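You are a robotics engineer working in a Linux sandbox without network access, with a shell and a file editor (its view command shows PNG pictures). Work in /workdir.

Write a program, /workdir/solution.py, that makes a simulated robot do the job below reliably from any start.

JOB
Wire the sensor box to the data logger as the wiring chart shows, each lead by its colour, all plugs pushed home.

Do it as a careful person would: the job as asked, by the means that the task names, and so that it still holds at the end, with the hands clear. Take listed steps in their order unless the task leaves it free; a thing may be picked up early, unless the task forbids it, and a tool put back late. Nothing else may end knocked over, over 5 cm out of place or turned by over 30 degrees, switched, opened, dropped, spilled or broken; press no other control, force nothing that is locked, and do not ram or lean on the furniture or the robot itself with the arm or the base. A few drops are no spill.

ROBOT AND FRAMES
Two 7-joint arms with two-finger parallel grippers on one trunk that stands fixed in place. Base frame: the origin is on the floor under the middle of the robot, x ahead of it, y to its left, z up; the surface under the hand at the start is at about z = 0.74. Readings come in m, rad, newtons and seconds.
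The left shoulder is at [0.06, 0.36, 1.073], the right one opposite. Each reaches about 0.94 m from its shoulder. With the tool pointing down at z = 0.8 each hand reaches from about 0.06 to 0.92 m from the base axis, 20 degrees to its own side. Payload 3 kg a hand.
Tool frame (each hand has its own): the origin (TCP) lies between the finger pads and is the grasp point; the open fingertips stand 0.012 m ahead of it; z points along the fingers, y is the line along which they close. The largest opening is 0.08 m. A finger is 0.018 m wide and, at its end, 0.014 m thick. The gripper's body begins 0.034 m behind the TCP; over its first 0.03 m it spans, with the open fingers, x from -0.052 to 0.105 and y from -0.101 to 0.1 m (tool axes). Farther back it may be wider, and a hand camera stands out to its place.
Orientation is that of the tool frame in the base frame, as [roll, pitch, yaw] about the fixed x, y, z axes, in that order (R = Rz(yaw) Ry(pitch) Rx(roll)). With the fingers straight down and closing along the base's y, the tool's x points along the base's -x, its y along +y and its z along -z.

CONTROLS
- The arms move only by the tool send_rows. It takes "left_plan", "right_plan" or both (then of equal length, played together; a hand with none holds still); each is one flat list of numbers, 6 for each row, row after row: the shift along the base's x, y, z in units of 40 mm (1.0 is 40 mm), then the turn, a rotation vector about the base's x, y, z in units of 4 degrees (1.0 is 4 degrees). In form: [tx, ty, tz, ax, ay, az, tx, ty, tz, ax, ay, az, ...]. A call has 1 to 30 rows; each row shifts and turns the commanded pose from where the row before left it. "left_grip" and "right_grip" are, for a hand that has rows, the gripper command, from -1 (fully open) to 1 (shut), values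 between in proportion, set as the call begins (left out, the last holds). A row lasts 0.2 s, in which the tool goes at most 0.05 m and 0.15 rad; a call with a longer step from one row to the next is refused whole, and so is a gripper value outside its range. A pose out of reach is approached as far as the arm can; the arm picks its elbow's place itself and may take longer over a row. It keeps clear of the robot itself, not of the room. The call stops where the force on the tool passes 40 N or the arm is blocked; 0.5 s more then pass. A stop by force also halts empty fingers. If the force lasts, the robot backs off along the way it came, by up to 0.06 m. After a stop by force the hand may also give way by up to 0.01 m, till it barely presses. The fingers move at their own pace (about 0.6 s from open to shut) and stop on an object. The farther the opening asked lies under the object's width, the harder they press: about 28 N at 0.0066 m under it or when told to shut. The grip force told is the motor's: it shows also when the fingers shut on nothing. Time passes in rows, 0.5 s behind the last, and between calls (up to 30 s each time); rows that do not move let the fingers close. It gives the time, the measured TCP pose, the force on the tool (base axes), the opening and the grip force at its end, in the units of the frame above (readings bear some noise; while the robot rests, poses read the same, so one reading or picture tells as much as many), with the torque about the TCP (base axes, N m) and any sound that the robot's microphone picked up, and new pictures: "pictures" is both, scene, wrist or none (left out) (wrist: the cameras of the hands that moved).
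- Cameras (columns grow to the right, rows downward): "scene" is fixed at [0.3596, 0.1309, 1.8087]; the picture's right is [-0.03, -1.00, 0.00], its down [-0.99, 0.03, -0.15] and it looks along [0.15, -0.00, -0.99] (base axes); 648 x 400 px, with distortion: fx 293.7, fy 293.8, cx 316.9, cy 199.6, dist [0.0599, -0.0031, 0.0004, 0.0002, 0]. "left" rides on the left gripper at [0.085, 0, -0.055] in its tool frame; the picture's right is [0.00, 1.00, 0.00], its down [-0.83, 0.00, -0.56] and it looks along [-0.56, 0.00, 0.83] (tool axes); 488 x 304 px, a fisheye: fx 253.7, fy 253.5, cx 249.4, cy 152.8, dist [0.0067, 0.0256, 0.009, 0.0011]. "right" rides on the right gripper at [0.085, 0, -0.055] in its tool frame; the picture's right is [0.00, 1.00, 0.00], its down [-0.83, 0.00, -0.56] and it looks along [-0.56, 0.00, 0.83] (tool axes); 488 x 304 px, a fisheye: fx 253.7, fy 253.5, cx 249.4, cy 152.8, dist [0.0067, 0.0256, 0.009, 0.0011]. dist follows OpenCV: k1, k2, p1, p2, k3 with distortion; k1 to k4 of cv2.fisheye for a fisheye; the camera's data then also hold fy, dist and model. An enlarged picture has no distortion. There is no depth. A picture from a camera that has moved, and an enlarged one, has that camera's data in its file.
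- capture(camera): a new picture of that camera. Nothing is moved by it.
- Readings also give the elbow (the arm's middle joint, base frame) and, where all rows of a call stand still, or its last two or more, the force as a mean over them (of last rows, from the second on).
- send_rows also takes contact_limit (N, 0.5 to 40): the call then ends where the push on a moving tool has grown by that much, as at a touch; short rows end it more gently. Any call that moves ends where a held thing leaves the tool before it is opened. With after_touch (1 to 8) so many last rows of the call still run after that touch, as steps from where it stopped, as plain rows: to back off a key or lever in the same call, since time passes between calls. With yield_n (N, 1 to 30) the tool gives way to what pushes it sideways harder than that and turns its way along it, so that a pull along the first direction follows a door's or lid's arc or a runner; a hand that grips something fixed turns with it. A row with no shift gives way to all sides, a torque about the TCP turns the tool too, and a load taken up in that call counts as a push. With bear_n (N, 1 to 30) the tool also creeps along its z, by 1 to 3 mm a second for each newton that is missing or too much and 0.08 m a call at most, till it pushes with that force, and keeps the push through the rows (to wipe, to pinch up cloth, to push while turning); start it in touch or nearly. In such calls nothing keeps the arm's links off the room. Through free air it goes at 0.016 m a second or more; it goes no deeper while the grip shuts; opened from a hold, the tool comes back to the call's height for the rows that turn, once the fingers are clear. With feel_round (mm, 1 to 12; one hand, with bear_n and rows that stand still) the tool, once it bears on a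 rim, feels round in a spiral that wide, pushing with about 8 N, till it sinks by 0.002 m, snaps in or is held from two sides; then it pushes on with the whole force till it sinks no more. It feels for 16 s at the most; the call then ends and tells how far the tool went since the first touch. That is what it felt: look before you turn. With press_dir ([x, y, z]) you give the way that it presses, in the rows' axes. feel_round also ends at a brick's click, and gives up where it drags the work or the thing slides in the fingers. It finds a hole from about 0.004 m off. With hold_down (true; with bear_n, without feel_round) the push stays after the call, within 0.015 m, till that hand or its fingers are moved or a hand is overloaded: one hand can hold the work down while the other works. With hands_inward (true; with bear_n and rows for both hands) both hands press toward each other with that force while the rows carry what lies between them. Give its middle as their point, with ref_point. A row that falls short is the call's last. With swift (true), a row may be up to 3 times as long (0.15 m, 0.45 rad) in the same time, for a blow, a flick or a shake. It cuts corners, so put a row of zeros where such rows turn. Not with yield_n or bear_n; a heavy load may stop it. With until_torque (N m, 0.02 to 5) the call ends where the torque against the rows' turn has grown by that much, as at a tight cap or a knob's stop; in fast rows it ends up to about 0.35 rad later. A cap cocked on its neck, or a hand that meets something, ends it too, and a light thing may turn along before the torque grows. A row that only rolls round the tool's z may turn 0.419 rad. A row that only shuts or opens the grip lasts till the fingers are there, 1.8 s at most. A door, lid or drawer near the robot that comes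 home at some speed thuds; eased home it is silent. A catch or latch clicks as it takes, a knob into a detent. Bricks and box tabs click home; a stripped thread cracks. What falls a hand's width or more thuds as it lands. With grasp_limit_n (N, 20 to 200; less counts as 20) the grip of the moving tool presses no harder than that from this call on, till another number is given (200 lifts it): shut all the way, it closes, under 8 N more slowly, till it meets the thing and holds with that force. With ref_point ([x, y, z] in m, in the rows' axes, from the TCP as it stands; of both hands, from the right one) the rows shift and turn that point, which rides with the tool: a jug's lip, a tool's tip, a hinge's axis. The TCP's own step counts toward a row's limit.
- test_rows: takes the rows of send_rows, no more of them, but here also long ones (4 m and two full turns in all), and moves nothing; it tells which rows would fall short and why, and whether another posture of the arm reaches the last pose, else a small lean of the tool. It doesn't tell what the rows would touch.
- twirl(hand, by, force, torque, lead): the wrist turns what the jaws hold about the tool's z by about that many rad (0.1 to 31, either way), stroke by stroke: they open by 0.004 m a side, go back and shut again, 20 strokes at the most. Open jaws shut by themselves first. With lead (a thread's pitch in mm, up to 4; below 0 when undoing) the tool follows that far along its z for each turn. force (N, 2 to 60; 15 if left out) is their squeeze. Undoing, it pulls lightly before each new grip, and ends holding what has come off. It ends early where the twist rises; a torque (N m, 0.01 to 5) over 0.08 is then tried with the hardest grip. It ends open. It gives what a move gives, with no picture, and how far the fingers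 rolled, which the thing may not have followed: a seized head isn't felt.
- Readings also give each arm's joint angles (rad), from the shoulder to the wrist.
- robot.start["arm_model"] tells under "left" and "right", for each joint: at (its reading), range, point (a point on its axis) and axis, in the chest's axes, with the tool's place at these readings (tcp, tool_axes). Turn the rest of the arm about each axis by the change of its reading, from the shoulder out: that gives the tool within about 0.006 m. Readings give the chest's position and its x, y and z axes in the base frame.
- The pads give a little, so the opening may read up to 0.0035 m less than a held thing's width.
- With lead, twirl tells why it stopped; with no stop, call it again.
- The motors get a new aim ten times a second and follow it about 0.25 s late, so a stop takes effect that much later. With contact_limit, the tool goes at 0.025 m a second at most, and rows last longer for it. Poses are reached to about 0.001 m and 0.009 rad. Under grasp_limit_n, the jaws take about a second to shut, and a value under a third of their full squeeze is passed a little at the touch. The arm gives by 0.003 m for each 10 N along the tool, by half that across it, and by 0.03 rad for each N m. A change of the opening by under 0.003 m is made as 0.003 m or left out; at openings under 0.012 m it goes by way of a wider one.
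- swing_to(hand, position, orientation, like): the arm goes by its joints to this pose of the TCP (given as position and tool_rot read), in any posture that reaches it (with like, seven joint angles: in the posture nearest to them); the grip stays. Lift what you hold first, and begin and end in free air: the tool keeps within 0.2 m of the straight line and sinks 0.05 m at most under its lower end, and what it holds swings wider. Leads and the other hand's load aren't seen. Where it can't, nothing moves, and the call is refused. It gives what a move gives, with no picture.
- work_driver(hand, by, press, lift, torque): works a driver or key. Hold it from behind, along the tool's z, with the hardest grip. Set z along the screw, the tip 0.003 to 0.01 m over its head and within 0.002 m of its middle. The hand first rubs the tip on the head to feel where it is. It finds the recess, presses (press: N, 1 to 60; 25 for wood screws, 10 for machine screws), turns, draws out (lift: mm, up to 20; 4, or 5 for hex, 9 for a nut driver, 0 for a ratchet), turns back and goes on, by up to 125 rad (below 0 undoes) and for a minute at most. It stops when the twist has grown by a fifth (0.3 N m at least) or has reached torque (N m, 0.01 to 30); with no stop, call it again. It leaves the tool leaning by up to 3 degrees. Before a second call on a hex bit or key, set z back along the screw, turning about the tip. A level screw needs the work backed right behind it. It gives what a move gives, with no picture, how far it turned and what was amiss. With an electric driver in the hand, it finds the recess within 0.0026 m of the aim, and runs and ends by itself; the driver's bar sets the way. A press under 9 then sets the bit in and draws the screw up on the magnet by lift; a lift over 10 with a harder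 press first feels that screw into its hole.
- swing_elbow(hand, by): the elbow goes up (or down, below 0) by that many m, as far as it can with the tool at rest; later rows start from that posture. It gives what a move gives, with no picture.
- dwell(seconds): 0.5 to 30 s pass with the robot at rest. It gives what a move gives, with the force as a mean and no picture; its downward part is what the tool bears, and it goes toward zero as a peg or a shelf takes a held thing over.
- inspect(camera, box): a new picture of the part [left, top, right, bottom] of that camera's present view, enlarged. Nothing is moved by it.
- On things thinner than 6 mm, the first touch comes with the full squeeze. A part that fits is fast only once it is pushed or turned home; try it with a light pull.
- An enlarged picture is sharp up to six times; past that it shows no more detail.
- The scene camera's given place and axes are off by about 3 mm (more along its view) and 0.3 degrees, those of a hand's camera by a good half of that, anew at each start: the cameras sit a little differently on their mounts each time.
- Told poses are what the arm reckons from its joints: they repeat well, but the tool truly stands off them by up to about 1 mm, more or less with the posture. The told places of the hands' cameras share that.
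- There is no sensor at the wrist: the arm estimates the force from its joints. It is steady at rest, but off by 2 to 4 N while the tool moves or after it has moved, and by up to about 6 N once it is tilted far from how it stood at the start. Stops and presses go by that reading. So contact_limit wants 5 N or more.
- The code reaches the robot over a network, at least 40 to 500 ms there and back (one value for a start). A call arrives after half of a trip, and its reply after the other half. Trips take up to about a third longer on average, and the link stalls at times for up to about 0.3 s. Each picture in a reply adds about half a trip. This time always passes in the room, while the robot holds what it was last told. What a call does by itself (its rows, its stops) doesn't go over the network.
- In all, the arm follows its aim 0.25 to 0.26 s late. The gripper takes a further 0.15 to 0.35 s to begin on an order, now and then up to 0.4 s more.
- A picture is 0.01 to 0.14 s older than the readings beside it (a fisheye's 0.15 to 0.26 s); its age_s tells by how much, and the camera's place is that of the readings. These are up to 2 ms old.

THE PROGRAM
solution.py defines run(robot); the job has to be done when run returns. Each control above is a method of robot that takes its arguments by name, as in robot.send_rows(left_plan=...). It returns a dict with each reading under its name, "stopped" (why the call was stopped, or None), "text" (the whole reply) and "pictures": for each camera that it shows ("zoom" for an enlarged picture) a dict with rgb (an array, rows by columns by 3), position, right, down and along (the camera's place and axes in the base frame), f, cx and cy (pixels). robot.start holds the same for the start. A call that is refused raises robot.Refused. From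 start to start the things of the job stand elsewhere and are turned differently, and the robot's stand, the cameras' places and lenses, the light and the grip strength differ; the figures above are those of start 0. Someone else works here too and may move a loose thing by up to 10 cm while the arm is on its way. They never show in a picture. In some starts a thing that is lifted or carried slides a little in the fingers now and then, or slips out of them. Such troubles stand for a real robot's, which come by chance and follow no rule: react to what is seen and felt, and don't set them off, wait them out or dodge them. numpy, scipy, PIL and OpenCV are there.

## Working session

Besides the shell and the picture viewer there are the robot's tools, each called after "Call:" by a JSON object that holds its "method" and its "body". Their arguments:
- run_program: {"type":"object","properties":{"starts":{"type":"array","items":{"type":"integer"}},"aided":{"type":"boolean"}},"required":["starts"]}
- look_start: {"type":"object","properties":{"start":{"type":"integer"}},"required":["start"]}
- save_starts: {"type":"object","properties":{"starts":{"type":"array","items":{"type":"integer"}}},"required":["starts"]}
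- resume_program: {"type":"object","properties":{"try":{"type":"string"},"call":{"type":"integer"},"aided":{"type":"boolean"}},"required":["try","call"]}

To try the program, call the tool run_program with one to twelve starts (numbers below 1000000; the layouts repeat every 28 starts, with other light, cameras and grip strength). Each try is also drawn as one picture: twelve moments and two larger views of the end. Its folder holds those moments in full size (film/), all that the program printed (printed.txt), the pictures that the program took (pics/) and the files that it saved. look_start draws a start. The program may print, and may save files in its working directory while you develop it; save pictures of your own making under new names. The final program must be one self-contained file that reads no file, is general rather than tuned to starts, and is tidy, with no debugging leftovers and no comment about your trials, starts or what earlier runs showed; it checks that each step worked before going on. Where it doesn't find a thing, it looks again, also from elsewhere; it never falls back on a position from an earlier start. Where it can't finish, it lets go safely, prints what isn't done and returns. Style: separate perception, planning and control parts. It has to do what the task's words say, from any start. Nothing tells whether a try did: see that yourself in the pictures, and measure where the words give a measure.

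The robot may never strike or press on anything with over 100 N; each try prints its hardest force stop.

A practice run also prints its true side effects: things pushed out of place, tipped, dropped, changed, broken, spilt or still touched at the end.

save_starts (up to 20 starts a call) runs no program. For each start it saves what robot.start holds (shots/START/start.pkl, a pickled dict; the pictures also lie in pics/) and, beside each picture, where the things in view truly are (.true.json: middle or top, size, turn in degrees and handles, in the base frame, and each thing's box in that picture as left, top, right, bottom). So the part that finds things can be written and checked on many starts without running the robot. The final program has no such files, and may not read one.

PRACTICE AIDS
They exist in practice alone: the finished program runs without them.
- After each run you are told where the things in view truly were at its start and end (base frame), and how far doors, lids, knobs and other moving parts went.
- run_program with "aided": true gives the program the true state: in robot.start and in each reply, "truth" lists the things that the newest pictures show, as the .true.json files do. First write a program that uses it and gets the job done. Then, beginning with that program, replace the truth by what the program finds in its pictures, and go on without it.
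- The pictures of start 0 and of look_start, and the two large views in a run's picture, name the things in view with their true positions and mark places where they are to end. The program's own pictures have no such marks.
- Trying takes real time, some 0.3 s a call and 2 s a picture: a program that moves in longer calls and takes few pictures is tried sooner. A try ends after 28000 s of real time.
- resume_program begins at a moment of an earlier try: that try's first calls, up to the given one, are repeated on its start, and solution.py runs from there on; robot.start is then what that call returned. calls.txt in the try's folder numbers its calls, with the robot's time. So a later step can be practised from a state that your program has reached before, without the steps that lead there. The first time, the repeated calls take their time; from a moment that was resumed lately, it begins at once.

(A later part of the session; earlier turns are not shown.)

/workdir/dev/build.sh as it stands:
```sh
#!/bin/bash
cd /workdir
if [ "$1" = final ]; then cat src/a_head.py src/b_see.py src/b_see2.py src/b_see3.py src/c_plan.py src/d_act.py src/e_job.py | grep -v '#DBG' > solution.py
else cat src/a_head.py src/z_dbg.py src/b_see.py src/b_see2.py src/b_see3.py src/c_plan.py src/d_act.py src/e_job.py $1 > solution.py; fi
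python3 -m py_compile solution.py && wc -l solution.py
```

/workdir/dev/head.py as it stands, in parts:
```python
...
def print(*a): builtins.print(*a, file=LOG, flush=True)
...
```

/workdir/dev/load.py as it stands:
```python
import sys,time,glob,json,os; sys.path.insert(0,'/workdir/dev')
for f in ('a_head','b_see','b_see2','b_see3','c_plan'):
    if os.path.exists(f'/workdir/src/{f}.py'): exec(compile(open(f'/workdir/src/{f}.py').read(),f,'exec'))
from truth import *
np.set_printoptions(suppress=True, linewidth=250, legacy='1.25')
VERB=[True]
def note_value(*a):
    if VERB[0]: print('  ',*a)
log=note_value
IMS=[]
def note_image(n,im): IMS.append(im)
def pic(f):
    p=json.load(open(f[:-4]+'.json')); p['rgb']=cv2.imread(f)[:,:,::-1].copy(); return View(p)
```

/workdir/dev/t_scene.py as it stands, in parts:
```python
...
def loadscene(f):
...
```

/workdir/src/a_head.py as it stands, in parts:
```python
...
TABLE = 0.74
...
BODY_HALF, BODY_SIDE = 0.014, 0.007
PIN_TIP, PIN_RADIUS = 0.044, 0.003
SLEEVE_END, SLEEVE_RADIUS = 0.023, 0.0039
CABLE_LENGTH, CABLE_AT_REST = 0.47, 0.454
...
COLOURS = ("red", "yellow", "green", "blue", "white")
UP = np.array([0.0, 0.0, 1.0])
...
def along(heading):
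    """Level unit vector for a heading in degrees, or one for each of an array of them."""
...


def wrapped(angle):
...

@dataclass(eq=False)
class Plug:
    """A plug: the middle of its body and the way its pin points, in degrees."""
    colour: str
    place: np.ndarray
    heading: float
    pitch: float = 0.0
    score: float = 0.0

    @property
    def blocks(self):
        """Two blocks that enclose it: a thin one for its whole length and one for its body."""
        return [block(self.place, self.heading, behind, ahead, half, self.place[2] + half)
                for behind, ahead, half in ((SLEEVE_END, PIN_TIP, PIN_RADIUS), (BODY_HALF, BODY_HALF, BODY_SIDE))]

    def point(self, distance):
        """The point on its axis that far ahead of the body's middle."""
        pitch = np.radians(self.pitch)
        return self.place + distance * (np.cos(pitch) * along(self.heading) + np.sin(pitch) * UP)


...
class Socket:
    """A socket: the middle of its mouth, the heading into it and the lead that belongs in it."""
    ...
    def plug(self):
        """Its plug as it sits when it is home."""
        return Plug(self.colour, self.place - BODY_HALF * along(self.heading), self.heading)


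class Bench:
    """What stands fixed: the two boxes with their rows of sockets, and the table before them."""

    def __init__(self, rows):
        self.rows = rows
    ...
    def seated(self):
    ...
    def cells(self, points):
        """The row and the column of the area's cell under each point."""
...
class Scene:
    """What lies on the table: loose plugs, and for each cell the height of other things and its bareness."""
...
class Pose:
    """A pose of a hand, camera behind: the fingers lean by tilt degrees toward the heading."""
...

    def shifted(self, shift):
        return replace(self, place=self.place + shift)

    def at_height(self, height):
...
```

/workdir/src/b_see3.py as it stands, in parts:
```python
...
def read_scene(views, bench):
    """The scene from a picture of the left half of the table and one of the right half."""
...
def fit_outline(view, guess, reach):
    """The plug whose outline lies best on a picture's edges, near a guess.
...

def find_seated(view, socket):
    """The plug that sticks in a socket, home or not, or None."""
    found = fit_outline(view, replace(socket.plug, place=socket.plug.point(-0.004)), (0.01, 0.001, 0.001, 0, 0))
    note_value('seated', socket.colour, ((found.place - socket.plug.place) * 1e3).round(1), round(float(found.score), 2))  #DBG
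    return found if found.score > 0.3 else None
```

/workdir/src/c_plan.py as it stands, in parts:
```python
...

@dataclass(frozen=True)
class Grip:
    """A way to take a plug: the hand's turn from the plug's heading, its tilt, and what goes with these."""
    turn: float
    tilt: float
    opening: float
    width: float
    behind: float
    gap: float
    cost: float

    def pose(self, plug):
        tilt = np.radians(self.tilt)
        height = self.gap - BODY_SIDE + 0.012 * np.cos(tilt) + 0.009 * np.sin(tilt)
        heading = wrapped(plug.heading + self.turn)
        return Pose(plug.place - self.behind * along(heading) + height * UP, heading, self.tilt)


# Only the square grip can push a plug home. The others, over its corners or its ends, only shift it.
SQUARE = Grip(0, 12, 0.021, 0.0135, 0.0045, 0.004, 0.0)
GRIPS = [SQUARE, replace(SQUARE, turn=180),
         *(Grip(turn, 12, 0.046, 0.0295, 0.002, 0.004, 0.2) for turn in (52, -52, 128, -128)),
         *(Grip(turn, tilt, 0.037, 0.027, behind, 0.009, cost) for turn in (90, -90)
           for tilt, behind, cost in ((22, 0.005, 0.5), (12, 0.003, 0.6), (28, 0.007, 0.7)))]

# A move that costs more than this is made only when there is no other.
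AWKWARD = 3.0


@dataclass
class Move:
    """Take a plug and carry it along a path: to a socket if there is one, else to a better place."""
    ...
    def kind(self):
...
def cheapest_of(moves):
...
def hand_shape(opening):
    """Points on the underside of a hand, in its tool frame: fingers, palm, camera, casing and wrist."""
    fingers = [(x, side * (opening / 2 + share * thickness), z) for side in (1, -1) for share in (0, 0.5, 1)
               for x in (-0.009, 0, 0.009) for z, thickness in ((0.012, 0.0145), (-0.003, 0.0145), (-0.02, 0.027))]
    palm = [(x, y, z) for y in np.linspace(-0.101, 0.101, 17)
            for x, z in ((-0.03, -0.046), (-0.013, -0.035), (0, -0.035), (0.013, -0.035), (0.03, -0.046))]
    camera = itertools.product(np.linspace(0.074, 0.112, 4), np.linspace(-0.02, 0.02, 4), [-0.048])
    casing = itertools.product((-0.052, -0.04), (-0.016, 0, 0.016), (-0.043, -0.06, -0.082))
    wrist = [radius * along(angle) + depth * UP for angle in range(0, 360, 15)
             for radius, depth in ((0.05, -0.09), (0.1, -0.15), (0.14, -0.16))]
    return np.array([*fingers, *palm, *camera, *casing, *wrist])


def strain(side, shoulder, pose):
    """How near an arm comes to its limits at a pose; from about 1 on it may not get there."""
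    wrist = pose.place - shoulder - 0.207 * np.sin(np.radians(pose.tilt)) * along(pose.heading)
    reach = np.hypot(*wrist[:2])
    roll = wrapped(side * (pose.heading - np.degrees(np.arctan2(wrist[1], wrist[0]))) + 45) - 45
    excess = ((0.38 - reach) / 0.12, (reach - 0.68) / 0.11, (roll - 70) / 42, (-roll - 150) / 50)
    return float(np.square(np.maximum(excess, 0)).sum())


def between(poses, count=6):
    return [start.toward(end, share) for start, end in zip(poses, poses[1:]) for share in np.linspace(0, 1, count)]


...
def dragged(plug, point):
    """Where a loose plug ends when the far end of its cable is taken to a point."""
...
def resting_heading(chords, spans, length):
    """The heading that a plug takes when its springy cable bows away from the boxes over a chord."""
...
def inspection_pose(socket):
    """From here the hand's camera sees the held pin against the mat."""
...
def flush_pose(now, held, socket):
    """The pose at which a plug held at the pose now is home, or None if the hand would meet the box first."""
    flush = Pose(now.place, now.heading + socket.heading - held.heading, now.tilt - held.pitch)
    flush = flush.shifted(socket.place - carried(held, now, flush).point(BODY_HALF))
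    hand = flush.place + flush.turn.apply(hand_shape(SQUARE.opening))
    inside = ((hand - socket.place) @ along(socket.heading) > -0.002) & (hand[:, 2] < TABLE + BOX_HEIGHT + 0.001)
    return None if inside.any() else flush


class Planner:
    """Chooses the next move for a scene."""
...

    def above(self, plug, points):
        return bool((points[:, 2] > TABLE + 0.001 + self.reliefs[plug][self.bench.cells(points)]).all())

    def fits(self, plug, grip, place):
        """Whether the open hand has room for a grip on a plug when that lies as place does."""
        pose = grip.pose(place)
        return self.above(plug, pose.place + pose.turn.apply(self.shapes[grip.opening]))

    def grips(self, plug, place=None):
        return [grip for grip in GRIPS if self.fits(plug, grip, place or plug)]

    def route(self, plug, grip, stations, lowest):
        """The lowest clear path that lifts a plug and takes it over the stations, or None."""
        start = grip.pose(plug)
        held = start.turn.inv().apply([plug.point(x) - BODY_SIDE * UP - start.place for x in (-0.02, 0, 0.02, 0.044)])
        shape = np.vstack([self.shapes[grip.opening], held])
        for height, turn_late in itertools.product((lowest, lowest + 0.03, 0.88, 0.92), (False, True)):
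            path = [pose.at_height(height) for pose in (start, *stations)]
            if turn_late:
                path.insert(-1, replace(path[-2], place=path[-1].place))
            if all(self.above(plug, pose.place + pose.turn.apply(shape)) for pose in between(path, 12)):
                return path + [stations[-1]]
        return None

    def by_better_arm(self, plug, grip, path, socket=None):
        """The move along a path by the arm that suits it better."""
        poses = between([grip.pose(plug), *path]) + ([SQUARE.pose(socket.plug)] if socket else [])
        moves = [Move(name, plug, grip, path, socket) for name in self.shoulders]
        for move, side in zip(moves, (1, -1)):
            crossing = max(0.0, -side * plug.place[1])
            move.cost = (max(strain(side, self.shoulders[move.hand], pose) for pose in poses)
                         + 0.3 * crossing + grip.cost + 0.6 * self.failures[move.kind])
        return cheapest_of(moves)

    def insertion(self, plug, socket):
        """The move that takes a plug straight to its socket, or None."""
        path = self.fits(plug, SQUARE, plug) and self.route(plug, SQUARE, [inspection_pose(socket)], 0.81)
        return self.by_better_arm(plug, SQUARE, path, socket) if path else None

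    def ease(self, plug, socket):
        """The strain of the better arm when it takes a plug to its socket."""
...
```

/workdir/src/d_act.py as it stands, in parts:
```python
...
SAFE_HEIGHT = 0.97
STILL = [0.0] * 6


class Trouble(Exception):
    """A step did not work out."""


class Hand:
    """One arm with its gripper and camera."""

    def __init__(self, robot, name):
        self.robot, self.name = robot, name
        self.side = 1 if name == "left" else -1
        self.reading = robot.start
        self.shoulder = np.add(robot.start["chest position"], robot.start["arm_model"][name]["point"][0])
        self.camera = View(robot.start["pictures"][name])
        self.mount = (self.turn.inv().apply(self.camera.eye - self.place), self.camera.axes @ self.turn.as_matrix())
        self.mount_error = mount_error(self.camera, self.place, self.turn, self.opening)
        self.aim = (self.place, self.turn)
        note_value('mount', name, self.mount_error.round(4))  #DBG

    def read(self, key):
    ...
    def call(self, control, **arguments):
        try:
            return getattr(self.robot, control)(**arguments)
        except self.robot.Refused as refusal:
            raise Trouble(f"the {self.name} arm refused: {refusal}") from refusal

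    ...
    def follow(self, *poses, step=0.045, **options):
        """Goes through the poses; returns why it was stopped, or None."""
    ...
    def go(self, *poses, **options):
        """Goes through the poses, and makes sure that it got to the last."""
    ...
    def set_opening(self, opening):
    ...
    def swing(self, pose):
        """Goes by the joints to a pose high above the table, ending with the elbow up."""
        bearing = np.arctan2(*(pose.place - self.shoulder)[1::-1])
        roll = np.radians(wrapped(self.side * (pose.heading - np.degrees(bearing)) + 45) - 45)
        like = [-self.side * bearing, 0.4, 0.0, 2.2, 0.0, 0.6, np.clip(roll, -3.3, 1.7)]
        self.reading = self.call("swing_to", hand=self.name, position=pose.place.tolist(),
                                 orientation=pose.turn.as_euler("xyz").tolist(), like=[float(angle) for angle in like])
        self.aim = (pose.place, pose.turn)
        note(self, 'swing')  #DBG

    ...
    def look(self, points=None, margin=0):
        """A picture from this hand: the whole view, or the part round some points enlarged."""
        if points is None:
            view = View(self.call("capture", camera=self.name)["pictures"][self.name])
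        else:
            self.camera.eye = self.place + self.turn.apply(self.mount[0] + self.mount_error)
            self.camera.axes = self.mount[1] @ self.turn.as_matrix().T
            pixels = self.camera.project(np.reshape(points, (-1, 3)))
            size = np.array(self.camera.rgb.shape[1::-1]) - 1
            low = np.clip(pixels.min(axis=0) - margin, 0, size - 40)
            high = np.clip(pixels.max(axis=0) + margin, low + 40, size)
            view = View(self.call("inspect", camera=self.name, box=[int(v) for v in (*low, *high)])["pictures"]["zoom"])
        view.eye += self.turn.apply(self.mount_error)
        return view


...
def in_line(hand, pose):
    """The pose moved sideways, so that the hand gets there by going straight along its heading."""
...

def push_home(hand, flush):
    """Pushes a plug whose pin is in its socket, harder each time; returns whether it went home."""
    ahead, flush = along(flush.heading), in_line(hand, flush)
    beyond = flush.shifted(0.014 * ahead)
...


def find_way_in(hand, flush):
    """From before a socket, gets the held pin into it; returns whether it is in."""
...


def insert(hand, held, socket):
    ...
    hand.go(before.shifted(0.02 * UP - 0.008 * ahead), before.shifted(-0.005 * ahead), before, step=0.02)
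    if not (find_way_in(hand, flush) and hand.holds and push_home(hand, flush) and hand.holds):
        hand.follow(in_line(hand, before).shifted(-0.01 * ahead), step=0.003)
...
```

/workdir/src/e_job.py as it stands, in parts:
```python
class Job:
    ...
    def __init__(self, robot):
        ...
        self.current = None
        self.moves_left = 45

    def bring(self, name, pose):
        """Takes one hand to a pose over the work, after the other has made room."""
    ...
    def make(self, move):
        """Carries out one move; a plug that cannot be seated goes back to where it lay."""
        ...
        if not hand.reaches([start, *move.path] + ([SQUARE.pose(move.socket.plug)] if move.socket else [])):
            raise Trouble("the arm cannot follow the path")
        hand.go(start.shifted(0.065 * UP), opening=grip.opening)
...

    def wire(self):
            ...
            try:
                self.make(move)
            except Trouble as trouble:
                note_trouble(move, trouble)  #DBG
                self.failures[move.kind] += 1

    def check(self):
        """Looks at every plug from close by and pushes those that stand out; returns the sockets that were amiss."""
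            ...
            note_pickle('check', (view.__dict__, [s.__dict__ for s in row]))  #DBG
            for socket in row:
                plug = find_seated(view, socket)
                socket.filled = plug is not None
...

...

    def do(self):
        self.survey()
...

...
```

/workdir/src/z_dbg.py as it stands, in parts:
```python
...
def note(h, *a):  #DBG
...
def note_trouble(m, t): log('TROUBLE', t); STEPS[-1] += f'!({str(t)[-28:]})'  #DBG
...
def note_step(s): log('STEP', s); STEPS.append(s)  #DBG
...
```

View /workdir/v/m.png

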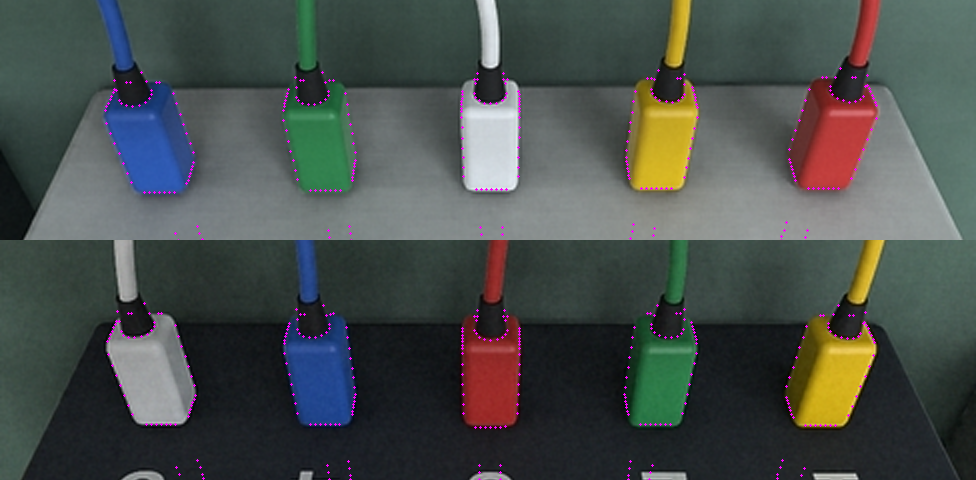

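```bash
cd /workdir; python3 - <<'EOF'
s=open('src/a_head.py').read()
s=s.replace('''    def shifted(self, shift):''','''    def points(self, shape):
        """Points of the tool frame in the base frame; place and heading may be arrays of many poses."""
        x, y, z = Rotation.from_euler("Y", 180.0 - self.tilt, degrees=True).apply(shape).T[:, :, None]
        ahead, left = (along(self.heading + turn)[..., None, :] for turn in (0, 90))
        return self.place[..., None, :] + x * ahead + y * left + z * UP

    def shifted(self, shift):''')
s=s.replace('''    """A plug: the middle of its body and the way its pin points, in degrees."""''','''    """A plug: the middle of its body and the way its pin points, in degrees; or arrays of these for many."""''')
s=s.replace('''    def point(self, distance):''','''    def __getitem__(self, index):
        return replace(self, place=self.place[index], heading=self.heading[index])

    def point(self, distance):''')
s=s.replace('''        return Plug(self.colour, self.place - BODY_HALF * along(self.heading), self.heading)
''','''        return Plug(self.colour, self.place - BODY_HALF * along(self.heading), self.heading)

    def overhangs(self, plug):
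        """Whether its plug and cable would be in the way of a hand that reaches for a plug on the table."""
        offset = np.abs(plug.place - self.place)
        return (offset[..., 0] < 0.105) & (offset[..., 1] < 0.075)
''')
open('src/a_head.py','w').write(s)

s=open('src/c_plan.py').read()
a=s.index('@dataclass(frozen=True)\nclass Grip'); b=s.index('@dataclass\nclass Move')
s=s[:a]+'''@dataclass(frozen=True)
class Grip:
    """A way to take a plug: the hand's turn from the plug's heading, its tilt, and what goes with these."""
    turn: float
    tilt: float
    opening: float
    width: float
    gap: float
    cost: float
    behind: float = 0.0005

    def pose(self, plug):
        tilt = np.radians(self.tilt)
        height = self.gap - BODY_SIDE + 0.012 * np.cos(tilt) + 0.009 * abs(np.sin(tilt))
        heading = wrapped(plug.heading + self.turn)
        return Pose(plug.place - (self.behind + 0.012 * np.sin(tilt)) * along(heading) + height * UP, heading, self.tilt)


# Only the square grip can push a plug home. The others, by its sides, corners or ends, only shift it.
SQUARE = Grip(0, 12, 0.021, 0.0135, 0.004, 0.0, 0.002)
GRIPS = [*(Grip(turn, tilt, 0.021, 0.0135, 0.004, abs(tilt) / 150) for turn in (0, 180) for tilt in (12, 0, -12, -26)),
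         *(Grip(side * turn, tilt, 0.046, 0.0295, 0.004, 0.2 + abs(tilt) / 150)
           for side in (1, -1) for turn in (45, 55, 125, 135) for tilt in (12, 0, 24, -12, -26)),
         *(Grip(side * 90, tilt, 0.037, 0.027, 0.009, 0.5 + abs(tilt) / 150)
           for side in (1, -1) for tilt in (12, 20, 28, -26, -38))]
# A move that costs more than this is made only when there is no other.
AWKWARD = 3.0


'''+s[b:]
a=s.index('def strain('); b=s.index('def between(')
s=s[:a]+'''def strain(shoulder, pose):
    """How near the arm at a shoulder comes to its limits at a pose; from about 1 on it may not get there."""
    wrist = pose.place - 0.207 * np.sin(np.radians(pose.tilt)) * along(pose.heading)
    x, y, _ = (wrist - shoulder).T
    reach, apart = np.hypot(x, y), np.hypot(x, y + 2 * shoulder[1])
    roll = wrapped(np.sign(shoulder[1]) * (pose.heading - np.degrees(np.arctan2(y, x))) + 45) - 45
    excess = ((0.38 - reach) / 0.12, (reach - 0.68) / 0.11, (0.3 - apart) / 0.1, (roll - 70) / 42, (-roll - 150) / 50)
    return np.square(np.maximum(excess, 0)).sum(axis=0)


'''+s[b:]
s=s.replace("    hand = flush.place + flush.turn.apply(hand_shape(SQUARE.opening))\n","    hand = flush.points(hand_shape(SQUARE.opening))\n")
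a=s.index('    def above(self')
s=s[:a]+'''    def above(self, plug, points):
        """Whether points keep clear of everything but this plug."""
        return (points[..., 2] > TABLE + 0.001 + self.reliefs[plug][self.bench.cells(points)]).all(axis=-1)

    def fits(self, plug, grip, place):
        """Whether the open hand has room for a grip on a plug when that lies as place does."""
        return self.above(plug, grip.pose(place).points(self.shapes[grip.opening]))

    def effort(self, plug, hand, grip, poses):
        """The cost of taking a plug with this hand and grip and of going through the poses."""
        shoulder = self.shoulders[hand]
        crossing = max(0.0, -np.sign(shoulder[1]) * plug.place[1])
        return (max(strain(shoulder, pose) for pose in poses) + 0.3 * crossing + grip.cost
                + self.failures[plug.colour, hand, grip])

    def picks(self, plug, place=None):
        """The ways to pick up a plug, where it is or at another place, as cost, hand and grip, best first."""
        place = place or plug
        picks = [(self.effort(plug, hand, grip, [grip.pose(place)]), hand, grip)
                 for grip in GRIPS if self.fits(plug, grip, place) for hand in self.shoulders]
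        return sorted((pick for pick in picks if pick[0] < 2.0), key=lambda pick: pick[0])

    def route(self, plug, grip, stations, lowest):
        """The lowest clear path that lifts a plug and takes it over the stations, or None."""
        start = grip.pose(plug)
        held = start.turn.inv().apply([plug.point(x) - BODY_SIDE * UP - start.place for x in (-0.02, 0, 0.02, 0.044)])
        shape = np.vstack([self.shapes[grip.opening], held])
        step = stations[0].place - start.place
        for height in (lowest, lowest + 0.03, 0.88, 0.92):
            for corner in ([], [start.shifted(step * [1, 0, 0])], [start.shifted(step)]):
                path = [pose.at_height(height) for pose in (start, *corner, *stations)]
                if all(self.above(plug, pose.points(shape)) for pose in between(path, 12)):
                    return path + [stations[-1]]
        return None

    def insertion(self, plug, socket):
        """The move that takes a plug straight to its socket, or None."""
        path = self.fits(plug, SQUARE, plug) and self.route(plug, SQUARE, [inspection_pose(socket)], 0.81)
        if not path:
            return None
        poses = between([SQUARE.pose(plug), *path]) + [SQUARE.pose(socket.plug)]
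        return cheapest_of(Move(hand, plug, SQUARE, path, socket, self.effort(plug, hand, SQUARE, poses))
                           for hand in self.shoulders)

    def places(self, plug, socket, partner):
        """The places where a plug would stay put and the square grip has room, and their costs."""
        depths, lefts, headings = np.mgrid[0.07:0.26:0.01, -0.3:0.301:0.01, -110:111:10].reshape(3, -1)
        places = Plug(plug.colour, self.bench.front + np.c_[-depths, lefts, np.full(len(lefts), BODY_SIDE)], headings)

        def footprint(xs, ys):
            return np.stack([places.point(x) + y * along(places.heading + 90) for x in xs for y in ys], axis=1)

        body = footprint(np.arange(-0.018, PIN_TIP, 0.006), (-0.006, 0, 0.006))
        fingers = footprint((-0.012, -0.004, 0.004), (-0.022, -0.017, -0.012, 0.012, 0.017, 0.022))
        cable = places.point(-SLEEVE_END) - partner.point(-SLEEVE_END)
        spans, chords = np.hypot(cable[:, 0], cable[:, 1]), np.degrees(np.arctan2(cable[:, 1], cable[:, 0]))
        loose = partner.place[2] < TABLE + 2 * BODY_SIDE
        length = CABLE_AT_REST if loose else CABLE_AT_REST - 0.03
        span = np.linalg.norm(plug.point(-SLEEVE_END) - partner.point(-SLEEVE_END))
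        distances, turns = np.linalg.norm(places.place - plug.place, axis=1), np.abs(wrapped(headings - plug.heading))
        costs = (2 * distances + turns / 400 + np.any([other.overhangs(places) for other in self.bench.sockets], axis=0)
                 + sum(weight * (1 - self.scene.bare[self.bench.cells(points)]).mean(axis=1)
                       for weight, points in ((2, body), (1, fingers)))
                 + np.abs(wrapped(headings - resting_heading(chords, spans, length))) / 80
                 + 6 * np.maximum(min(span, length) - spans, 0) + 6 * np.maximum(spans - CABLE_LENGTH, 0))
        for turn in (-15, 15):
            poses = SQUARE.pose(replace(places, heading=headings + turn)), SQUARE.pose(socket.plug)
            costs += np.min([np.maximum(*(strain(shoulder, pose) for pose in poses))
                             for shoulder in self.shoulders.values()], axis=0) / 2
        usable = ((distances > 0.02) | (turns > 30)) & (loose | (spans < length)) & self.above(plug, body)
        best = np.flatnonzero(usable)[np.argsort(costs[usable])][:4000]
        for turn in (0, -20, 20):
            rough = places[best]
            best = best[self.fits(plug, SQUARE, replace(rough, place=rough.place + [0.004, 0, 0], heading=rough.heading + turn))]
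        return places[best], costs[best]

    def shift(self, plug, socket, partner, detours=((),)):
        """The move that lays a plug where the square grip has room, by way of one of the detours, or None."""
        picks, moves = self.picks(plug)[:8], []
        places, costs = self.places(plug, socket, partner) if picks else (None, None)
        for _, hand, grip in picks:
            totals = np.where(self.fits(plug, grip, places), costs + strain(self.shoulders[hand], grip.pose(places)), np.inf)
            for index, (rank, detour) in itertools.product(np.argsort(totals)[:2], enumerate(detours)):
                stations = [replace(plug, place=point + SLEEVE_END * along(plug.heading)) for point in detour]
                path = totals[index] < np.inf and self.route(plug, grip, list(map(grip.pose, [*stations, places[index]])), 0.79)
                if path:
                    effort = self.effort(plug, hand, grip, between([grip.pose(plug), *path]))
                    moves.append(Move(hand, plug, grip, path, None, effort + costs[index] + 0.1 * rank))
        return cheapest_of(moves)

    def tug(self, plug, socket, stuck):
        """The move that draws a stuck plug into the open by the plug at its cable's other end, or None."""
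        tail = stuck.point(-SLEEVE_END)
        side = np.sign(plug.place[1] - stuck.place[1])
        points = [tail + (CABLE_LENGTH + pull) * along(side * angle)
                  for pull in (0.03, 0.06, 0.09) for angle in (115, 105, 125, 95, 135)]
        useful = (point for point in points if point[0] > 0.27 and self.picks(stuck, dragged(stuck, point)))
        detours = [[point] for point in itertools.islice(useful, 4)] or [[points[-5]]]
        return self.shift(plug, socket, dragged(stuck, detours[0][0]), detours)

    def ends(self, colour):
        """For each loose plug of a lead: the plug, its socket and the plug at the cable's other end."""
        plugs = sorted((plug for plug in self.scene.plugs if plug.colour == colour), key=lambda plug: -plug.place[1])
        sockets = [socket for socket in self.bench.sockets if socket.colour == colour]
        if len(plugs) == 1:
            own, other = sorted(sockets, key=lambda socket: (socket.filled, abs(socket.place[1] - plugs[0].place[1])))
            return [(plugs[0], own, other.plug)]
        return list(zip(plugs, sockets, plugs[::-1]))

    def clear(self, plug):
        """The move that gets a plug into the open, by itself or by its cable's other end, or None."""
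        ends = sorted(self.ends(plug.colour), key=lambda end: end[0] is not plug)
        move = self.shift(*ends[0])
        if (move is None or move.cost > AWKWARD) and len(ends) == 2:
            return cheapest_of([move, self.tug(*ends[1][:2], plug)])
        return move

    def seat(self, plug, socket):
        """The move that seats a plug, or one that has to come before; None if there is neither."""
        direct = self.insertion(plug, socket)
        if direct is None or direct.cost > 1.1:
            move = cheapest_of([direct and replace(direct, cost=direct.cost + 0.5), self.clear(plug)])
            if move is None or move.socket is None:
                return move
        under = [other for other in self.scene.plugs if other is not plug and socket.overhangs(other)]
        if under:
            return cheapest_of([*map(self.clear, under), replace(direct, cost=direct.cost + 2 * AWKWARD)])
        return direct

    def move_for(self, colour):
        """The next move for one lead, or None. An end that lies close to the boxes is cleared before any is seated."""
        ends = self.ends(colour)
        cramped = [plug for plug, socket, _ in ends
                   if self.bench.front[0] - plug.place[0] < 0.12 and not self.insertion(plug, socket)]
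        if cramped:
            move = cheapest_of(map(self.clear, cramped))
            if move and move.cost < AWKWARD:
                return move
        moves = [self.seat(plug, socket) for plug, socket, _ in ends]
        move = cheapest_of(move for move in moves if move and move.socket and move.cost < 1.1) or cheapest_of(moves)
        return replace(move, cost=move.cost + AWKWARD) if move and cramped else move

    def next_move(self, current):
        """The current lead comes first, then a begun one, then the one nearest to the boxes."""
        def rank(colour):
            begun = any(socket.filled and socket.colour == colour for socket in self.bench.sockets)
            nearest = max((plug.place[0] for plug in self.scene.plugs if plug.colour == colour), default=0)
            return colour != current, not begun, -nearest

        moves = []
        for move in filter(None, map(self.move_for, sorted(COLOURS, key=rank))):
            if move.cost < AWKWARD:
                return move
            moves.append(move)
        return cheapest_of(moves)
'''
open('src/c_plan.py','w').write(s)
EOF
cat > dev/t_plan.py <<'EOF'
__name__='x'; exec(open('dev/t_scene.py').read())
import copy
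VERB[0]=False
SH=dict(left=np.array([.06,.36,1.073]),right=np.array([.06,-.36,1.073]))
def dp(B,p): f=B.front; return f"{p.colour[0]}({(f[0]-p.place[0])*1e3:.0f},{(p.place[1]-f[1])*1e3:.0f},{p.heading:.0f})"
def desc(B,m):
    if m is None: return 'NONE'
    f=B.front; p=m.plug; e=m.path[-1]
    s=dp(B,p)+m.hand[0].upper()
    if m.socket: return s+f" in c{m.cost:.1f}"
    return s+f" g{m.grip.turn}/{m.grip.tilt} n{len(m.path)} z{m.path[0].place[2]:.2f}->({(f[0]-e.place[0])*1e3:.0f},{(e.place[1]-f[1])*1e3:.0f},{wrapped(e.heading-m.grip.turn):.0f}) c{m.cost:.1f}"
LAY=pickle.load(open('dev/layouts.pkl','rb'))
B0,V0=loadscene('runs/017_start10/scene01.pkl'); S0=read_scene(V0,B0)
def layout(i):
    fx,cy=FACE[i]
    B=Bench([[Socket(np.array([fx,cy+s*.137+(2-k)*.043,.78]),0,dict(r='red',y='yellow',w='white',g='green',b='blue')[c]) for k,c in enumerate(cs)] for s,cs in ((1,'rywgb'),(-1,'ygrbw'))])
    return B,Scene([Plug(c,B.front+o,h,0,1) for c,o,h in LAY[i]],S0.clutter,np.ones_like(S0.bare))
if sys.argv[0].endswith('t_plan.py'):
  for i in [int(a) for a in sys.argv[1:]] or LAY:
    B,S=layout(i); t=time.time(); P=Planner(B,S,SH,Counter()); m=P.next_move(None); t=time.time()-t
    print(i,FACE[i][0],f'{t:.1f}s',desc(B,m),'| picks:',' '.join(dp(B,p)+(f"{k[0][0]:.1f}" if (k:=P.picks(p)) else 'STUCK') for p in S.plugs if not (k:=P.picks(p)) or k[0][0]>.9))
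EOF
time python3 dev/t_plan.py
```

```text
0 0.585 1.4s g(75,193,92)L g-125/12 n3 z0.79->(122,182,80) c0.6 | picks: 
1 0.735 1.1s g(67,159,97)L g-125/12 n3 z0.79->(121,133,60) c1.1 | picks: 
2 0.685 1.5s g(65,-238,-90)R g135/0 n4 z0.79->(130,-170,-50) c0.9 | picks: g(63,260,90)STUCK
3 0.685 0.4s r(20,-219,-90)R g-90/-26 n4 z0.79->(125,-249,-100) c1.1 | picks: g(28,239,85)STUCK
4 0.635 1.2s g(66,158,98)L g-125/12 n3 z0.79->(123,151,100) c0.8 | picks: 
5 0.685 1.2s g(80,-237,-90)R g125/0 n3 z0.79->(150,-230,-90) c0.4 | picks: 
6 0.585 1.6s r(101,-148,-105)R g125/0 n3 z0.79->(130,-140,-100) c0.3 | picks: r(-17,334,76)STUCK
7 0.635 1.0s r(114,217,92)L g180/0 n4 z0.88->(120,210,60) c0.6 | picks: r(25,-264,-79)STUCK
8 0.635 1.8s g(48,-216,-87)R g90/12 n3 z0.79->(153,-210,-90) c0.8 | picks: g(70,280,92)STUCK
9 0.585 1.4s g(59,214,88)L g-90/12 n3 z0.79->(153,209,100) c0.8 | picks: w(157,277,90)STUCK
10 0.535 1.5s r(34,-237,-90)L g-90/-26 n3 z0.79->(125,-230,-90) c1.3 | picks: r(35,258,89)STUCK
11 0.635 1.1s g(44,185,94)L g-90/20 n3 z0.79->(135,169,100) c0.8 | picks: 
12 0.635 1.6s r(111,-246,-100)L g0/0 n3 z0.79->(120,-270,-100) c0.2 | picks: r(24,237,79)STUCK g(90,284,85)STUCK
13 0.685 1.2s g(94,151,98)L g-125/0 n3 z0.79->(120,160,100) c0.7 | picks: r(122,289,90)STUCK w(153,285,90)STUCK
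15 0.535 0.9s r(29,206,90)R g90/-26 n3 z0.79->(125,209,100) c0.9 | picks: 
17 0.585 1.2s r(32,-229,-89)R g-90/-26 n3 z0.79->(145,-219,-100) c0.9 | picks: r(31,267,89)STUCK
18 0.585 1.0s g(6,-300,-85)R g180/12 n3 z0.88->(249,-183,-80) c1.0 | picks: 
20 0.635 1.8s r(101,-202,-105)R g125/0 n3 z0.79->(120,-220,-100) c0.3 | picks: r(35,278,96)STUCK
21 0.685 1.3s w(33,189,92)L g-90/28 n4 z0.88->(125,173,60) c1.4 | picks: g(40,295,87)STUCK w(12,-309,-86)STUCK
22 0.735 0.7s r(14,-331,-95)R g180/-12 n3 z0.88->(171,-228,-60) c1.2 | picks: g(29,-208,-83)0.9 g(68,282,95)STUCK
23 0.685 0.8s g(40,-272,-90)R g90/20 n3 z0.88->(185,-211,-80) c1.2 | picks: g(30,224,89)1.1
25 0.735 1.0s r(138,-190,-109)R g180/0 n4 z0.79->(130,-190,-60) c0.3 | picks: r(21,290,78)STUCK
26 0.685 0.4s g(66,-271,-91)R g125/0 n3 z0.88->(210,-270,-80) c0.6 | picks: 
27 0.685 1.6s r(104,205,100)L g-55/0 n4 z0.79->(110,200,50) c0.7 | picks: r(16,-272,-95)STUCK
real	0m31.913s
user	0m30.793s
sys	0m1.087s
```

```bash
cd /workdir; sed -i 's/((0.05, -0.09), (0.1, -0.15), (0.14, -0.16))/((0.05, -0.09), (0.1, -0.155), (0.14, -0.2))/' src/c_plan.py; python3 dev/t_plan.py | cut -c1-150; cat > /tmp/r.py <<'EOF'
exec(open('dev/t_plan.py').read())
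c=S0.clutter; f=B0.front
for D in (-.05,-.02,0,.03,.1,.2,.25):
    r=B0.cells(f+[-D,0,0])[0]; ys=B0.area[0,:,1]-f[1]; m=c[r]>0
    print(D,'left',ys[m&(ys>.27)][:1].round(3),c[r][m&(ys>.27)][:1],'right',ys[m&(ys<-.27)][-1:].round(3),c[r][m&(ys<-.27)][-1:])
EOF
python3 /tmp/r.py
```

```text
0 0.585 1.4s g(75,193,92)L g-125/12 n3 z0.79->(122,182,80) c0.6 | picks: 
1 0.735 1.1s g(67,159,97)L g-125/12 n3 z0.79->(121,133,60) c1.1 | picks: 
2 0.685 1.5s g(65,-238,-90)R g135/0 n4 z0.79->(130,-170,-50) c0.9 | picks: g(63,260,90)STUCK
3 0.685 0.5s r(20,-219,-90)R g-90/-26 n3 z0.79->(125,-241,-80) c1.0 | picks: g(28,239,85)1.1
4 0.635 1.1s g(66,158,98)L g-125/12 n3 z0.79->(123,151,100) c0.8 | picks: 
5 0.685 1.2s g(80,-237,-90)R g125/0 n3 z0.79->(150,-230,-90) c0.4 | picks: 
6 0.585 1.5s r(101,-148,-105)R g125/0 n3 z0.79->(130,-140,-100) c0.3 | picks: r(-17,334,76)STUCK
7 0.635 1.0s r(114,217,92)L g180/0 n4 z0.88->(120,210,60) c0.5 | picks: r(25,-264,-79)STUCK
8 0.635 1.7s g(48,-216,-87)R g90/12 n3 z0.79->(153,-210,-90) c0.8 | picks: g(70,280,92)STUCK
9 0.585 1.3s g(59,214,88)L g-125/12 n3 z0.79->(153,211,100) c0.5 | picks: w(157,277,90)STUCK
10 0.535 1.2s r(34,-237,-90)L g90/28 n3 z0.79->(126,-230,-90) c1.3 | picks: r(35,258,89)STUCK
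11 0.635 1.0s g(44,185,94)L g-90/20 n3 z0.79->(135,169,100) c0.8 | picks: 
12 0.635 1.0s r(111,-246,-100)L g0/0 n3 z0.79->(120,-270,-100) c0.2 | picks: r(24,237,79)1.3 g(90,284,85)STUCK
13 0.685 1.1s g(94,151,98)L g-125/0 n3 z0.79->(120,160,100) c0.7 | picks: r(122,289,90)STUCK w(153,285,90)STUCK
15 0.535 1.1s r(27,-289,-90)R g180/12 n3 z0.82->(119,-233,-60) c0.7 | picks: 
17 0.585 1.4s r(32,-229,-89)R g-90/-26 n3 z0.79->(145,-219,-100) c0.9 | picks: r(31,267,89)STUCK
18 0.585 1.0s g(6,-300,-85)R g180/12 n3 z0.88->(229,-213,-80) c0.9 | picks: 
20 0.635 1.7s r(101,-202,-105)R g125/0 n3 z0.79->(120,-220,-100) c0.3 | picks: r(35,278,96)STUCK
21 0.685 1.2s w(33,189,92)L g-90/28 n4 z0.88->(125,183,60) c1.4 | picks: g(40,295,87)STUCK w(12,-309,-86)STUCK
22 0.735 0.8s r(14,-331,-95)R g180/-12 n3 z0.88->(171,-228,-60) c1.2 | picks: g(68,282,95)STUCK
23 0.685 1.0s g(40,-272,-90)R g90/20 n3 z0.88->(185,-211,-80) c1.2 | picks: 
25 0.735 1.0s r(138,-190,-109)R g180/0 n4 z0.79->(130,-190,-60) c0.3 | picks: r(21,290,78)STUCK
26 0.685 0.5s g(66,-271,-91)R g125/0 n3 z0.88->(210,-270,-80) c0.6 | picks: 
27 0.685 1.0s r(104,205,100)L g-55/0 n3 z0.79->(110,190,50) c0.9 | picks: 
-0.05 left [] [] right [] []
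-0.02 left [0.47] [0.15] right [] []
0 left [0.374] [0.15] right [-0.404] [0.036]
0.03 left [0.36] [0.15] right [] []
0.1 left [0.362] [0.15] right [-0.384] [0.15]
0.2 left [0.362] [0.15] right [] []
0.25 left [0.488] [0.15] right [-0.362] [0.15]
```

```bash
cd /workdir; python3 - <<'EOF'
s=open('src/c_plan.py').read()
a=s.index('    def move_for(self'); b=s.index('    def next_move(')
s=s[:a]+'''    def move_for(self, colour):
        """The next move for one lead, or None. Ends that are stuck or close to the boxes are cleared first."""
        ends = self.ends(colour)
        stuck = [plug for plug, _, _ in ends if not self.picks(plug)]
        cramped = [plug for plug, socket, _ in ends if plug not in stuck
                   and self.bench.front[0] - plug.place[0] < 0.12 and not self.insertion(plug, socket)]
        for plugs in (stuck, cramped):
            move = cheapest_of(map(self.clear, plugs))
            if move and move.cost < AWKWARD:
                return move
        moves = [self.seat(plug, socket) for plug, socket, _ in ends if plug not in stuck]
        move = cheapest_of(move for move in moves if move and move.socket and move.cost < 1.1) or cheapest_of(moves)
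        return replace(move, cost=move.cost + AWKWARD) if move and stuck + cramped else move

'''+s[b:]
open('src/c_plan.py','w').write(s)

s=open('src/b_see3.py').read()
a=s.index('def find_seated')
s=s[:a]+'''def find_gaps(view, sockets):
    """How far the plug in each socket of a row stands out, or None where there is no plug."""
    plugs = [fit_outline(view, replace(socket.plug, place=socket.plug.point(-0.005)), (0.011, 0.001, 0, 0, 0))
             for socket in sockets]
    gaps = [(socket.plug.place - plug.place) @ along(socket.heading) if plug.score > 0.42 else None
            for socket, plug in zip(sockets, plugs)]
    note_value('seated', [gap and round(float(gap) * 1e3, 1) for gap in gaps], [round(float(p.score), 2) for p in plugs])  #DBG
    bias = np.clip(np.median([gap for gap in gaps if gap is not None] or 0), -0.002, 0.002)
    return [None if gap is None else gap - bias for gap in gaps]
'''
open('src/b_see3.py','w').write(s)

s=open('src/d_act.py').read()
a=s.index('def push_home('); b=s.index('def find_way_in(')
s=s[:a]+'''def push(hand, home, limit):
    """Pushes along the heading as far as it goes; returns whether a plug snapped in, and how short of home it ended."""
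    ahead, home = along(home.heading), in_line(hand, home)
    beyond = home.shifted(0.014 * ahead)
    step = max(0.0013, np.linalg.norm(beyond.place - hand.place) / 29)
    stopped = hand.follow(beyond, step=step, contact_limit=limit)
    snapped = "snap" in hand.reading["text"]
    if not stopped:
        hand.follow(home)
    note_value('home', snapped, ((hand.place - home.place) * 1e3).round(1), hand.read('grasp_force'))  #DBG
    return snapped, (home.place - hand.place) @ ahead


def push_from_behind(hand, socket):
    """With the open fingers astride a plug that sticks in its socket, pushes on the back of its body."""
    ahead = along(socket.heading)
    home = SQUARE.pose(socket.plug).shifted(-0.021 * ahead)
    hand.follow(home.shifted(-0.018 * ahead), step=0.01)
    hand.set_opening(0.009)
    push(hand, home, 32)
    hand.set_opening(SQUARE.opening)


'''+s[b:]
a=s.index("    if not (find_way_in(hand, flush)")
s=s[:a]+'''    snapped, short = push(hand, flush, FIRST_PUSH) if find_way_in(hand, flush) else (False, 1.0)
    if not (hand.holds and (snapped or short < 0.016)):
        hand.follow(in_line(hand, before).shifted(-0.01 * ahead), step=0.003)
        raise Trouble("the pin did not go into the socket")
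    hand.set_opening(SQUARE.opening)
    if not snapped:
        note_step('behind')  #DBG
        push_from_behind(hand, socket)
'''
s=s.replace("STILL = [0.0] * 6\n","STILL = [0.0] * 6\nFIRST_PUSH = 27\n")
s=s.replace('''        if points is None:
            view = View''','''        if not self.settled:
            self.reading, self.settled = self.call("dwell", seconds=0.5), True
        if points is None:
            view = View''')
s=s.replace('''        note(self, 'rows\'''','''        self.settled = False
        note(self, 'rows\'''').replace('''        self.aim = (pose.place, pose.turn)
        note(self, 'swing')''','''        self.aim, self.settled = (pose.place, pose.turn), False
        note(self, 'swing')''').replace('''        self.aim = (self.place, self.turn)
        note_value('mount\'''','''        self.aim, self.settled = (self.place, self.turn), True
        note_value('mount\'''')
s=s.replace('''class Trouble(Exception):
    """A step did not work out."""
''','''class Trouble(Exception):
    """A step did not work out; the penalty tells how much that speaks against trying the same again."""

    def __init__(self, message, penalty=0.5):
        super().__init__(message)
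        self.penalty = penalty
''')
s=s.replace('''refused: {refusal}") from''','''refused: {refusal}", 2.0) from''')
open('src/d_act.py','w').write(s)

s=open('src/e_job.py').read()
s=s.replace('raise Trouble("the arm cannot follow the path")','raise Trouble("the arm cannot follow the path", 2.0)')
s=s.replace('''                self.make(move)
            except Trouble as trouble:
                note_trouble(move, trouble)  #DBG
                self.failures[move.kind] += 1
''','''                self.make(move)
                self.failures = Counter({kind: cost for kind, cost in self.failures.items() if kind[0] != self.current})
            except Trouble as trouble:
                note_trouble(move, trouble)  #DBG
                self.failures[move.kind] += trouble.penalty
''')
a=s.index("            for socket in row:\n"); b=s.index("    def do(self)")
s=s[:a]+'''            for socket, gap in zip(row, find_gaps(view, row)):
                socket.filled = gap is not None
                if gap is None or gap > 0.0018:
                    amiss.append(socket)
                    if socket.filled:
                        self.reseat(name, socket)
        return amiss

    def reseat(self, name, socket):
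        """Pushes home a plug that stands out of its socket."""
        note_step('reseat')  #DBG
        pose = SQUARE.pose(socket.plug).shifted(-0.025 * along(socket.heading))
        hand = self.bring(name, pose.at_height(SAFE_HEIGHT))
        hand.go(pose.shifted(0.04 * UP), opening=SQUARE.opening)
        hand.go(pose, step=0.005, contact_limit=10)
        push_from_behind(hand, socket)

'''+s[b:]
s=s.replace("self.moves_left = 45","self.moves_left = 60")
open('src/e_job.py','w').write(s)
EOF
cat > /tmp/emp.py <<'EOF'
exec(open('dev/load.py').read())
for run in ('017_start5','017_start22','017_start3','017_start10'):
    d=pickle.load(open(f'runs/{run}/scene01.pkl','rb'))
    for f,row in zip(sorted(glob.glob(f'runs/{run}/pics/*_zoom.png')),d['rows']): find_gaps(pic(f),[Socket(*s) for s in row])
EOF
python3 /tmp/emp.py; python3 dev/t_plan.py 2 6 8 10 17 20 21 22| cut -c1-150; echo 'FIRST_PUSH = 9' > /tmp/x.py; dev/build.sh /tmp/x.py
```

```text
   seated [None, None, None, None, None] [0.2, 0.16, 0.17, 0.18, 0.2]
   seated [None, None, None, None, None] [0.3, 0.31, 0.31, 0.32, 0.36]
   seated [None, None, None, None, None] [0.23, 0.27, 0.31, 0.28, 0.33]
   seated [None, None, None, None, None] [0.38, 0.41, 0.36, 0.34, 0.37]
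   seated [None, None, None, None, None] [0.22, 0.19, 0.18, 0.19, 0.23]
   seated [None, None, None, None, None] [0.31, 0.31, 0.28, 0.31, 0.35]
   seated [None, None, None, None, None] [0.24, 0.21, 0.2, 0.22, 0.24]
   seated [None, None, None, None, None] [0.31, 0.31, 0.31, 0.35, 0.34]
2 0.685 1.0s g(65,-238,-90)R g135/0 n4 z0.79->(130,-170,-50) c0.9 | picks: g(63,260,90)STUCK
6 0.585 0.8s r(101,-148,-105)R g125/-12 n4 z0.79->(119,-158,-60) c0.5 | picks: r(-17,334,76)STUCK
8 0.635 1.0s g(48,-216,-87)L g90/12 n4 z0.79->(143,-211,-70) c0.9 | picks: g(70,280,92)STUCK
10 0.535 0.7s r(34,-237,-90)L g90/28 n4 z0.88->(126,-231,-80) c2.0 | picks: r(35,258,89)STUCK
17 0.585 0.9s r(32,-229,-89)L g-90/-26 n4 z0.79->(165,-221,-80) c1.0 | picks: r(31,267,89)STUCK
20 0.635 1.0s r(101,-202,-105)R g125/0 n4 z0.79->(130,-240,-100) c0.3 | picks: r(35,278,96)STUCK
21 0.685 0.8s w(33,189,92)L g-90/28 n4 z0.88->(125,183,60) c1.4 | picks: g(40,295,87)STUCK w(12,-309,-86)STUCK
22 0.735 0.8s r(14,-331,-95)R g180/-12 n3 z0.88->(171,-228,-60) c1.2 | picks: g(68,282,95)STUCK
1337 solution.py
```

```bash
cd /workdir; sed -i 's/if plug.score > 0.42 else None/if plug.score > 0.47 else None/' src/b_see3.py; echo 'FIRST_PUSH = 12' > /tmp/x.py; dev/build.sh /tmp/x.py
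```

```text
1337 solution.py
```

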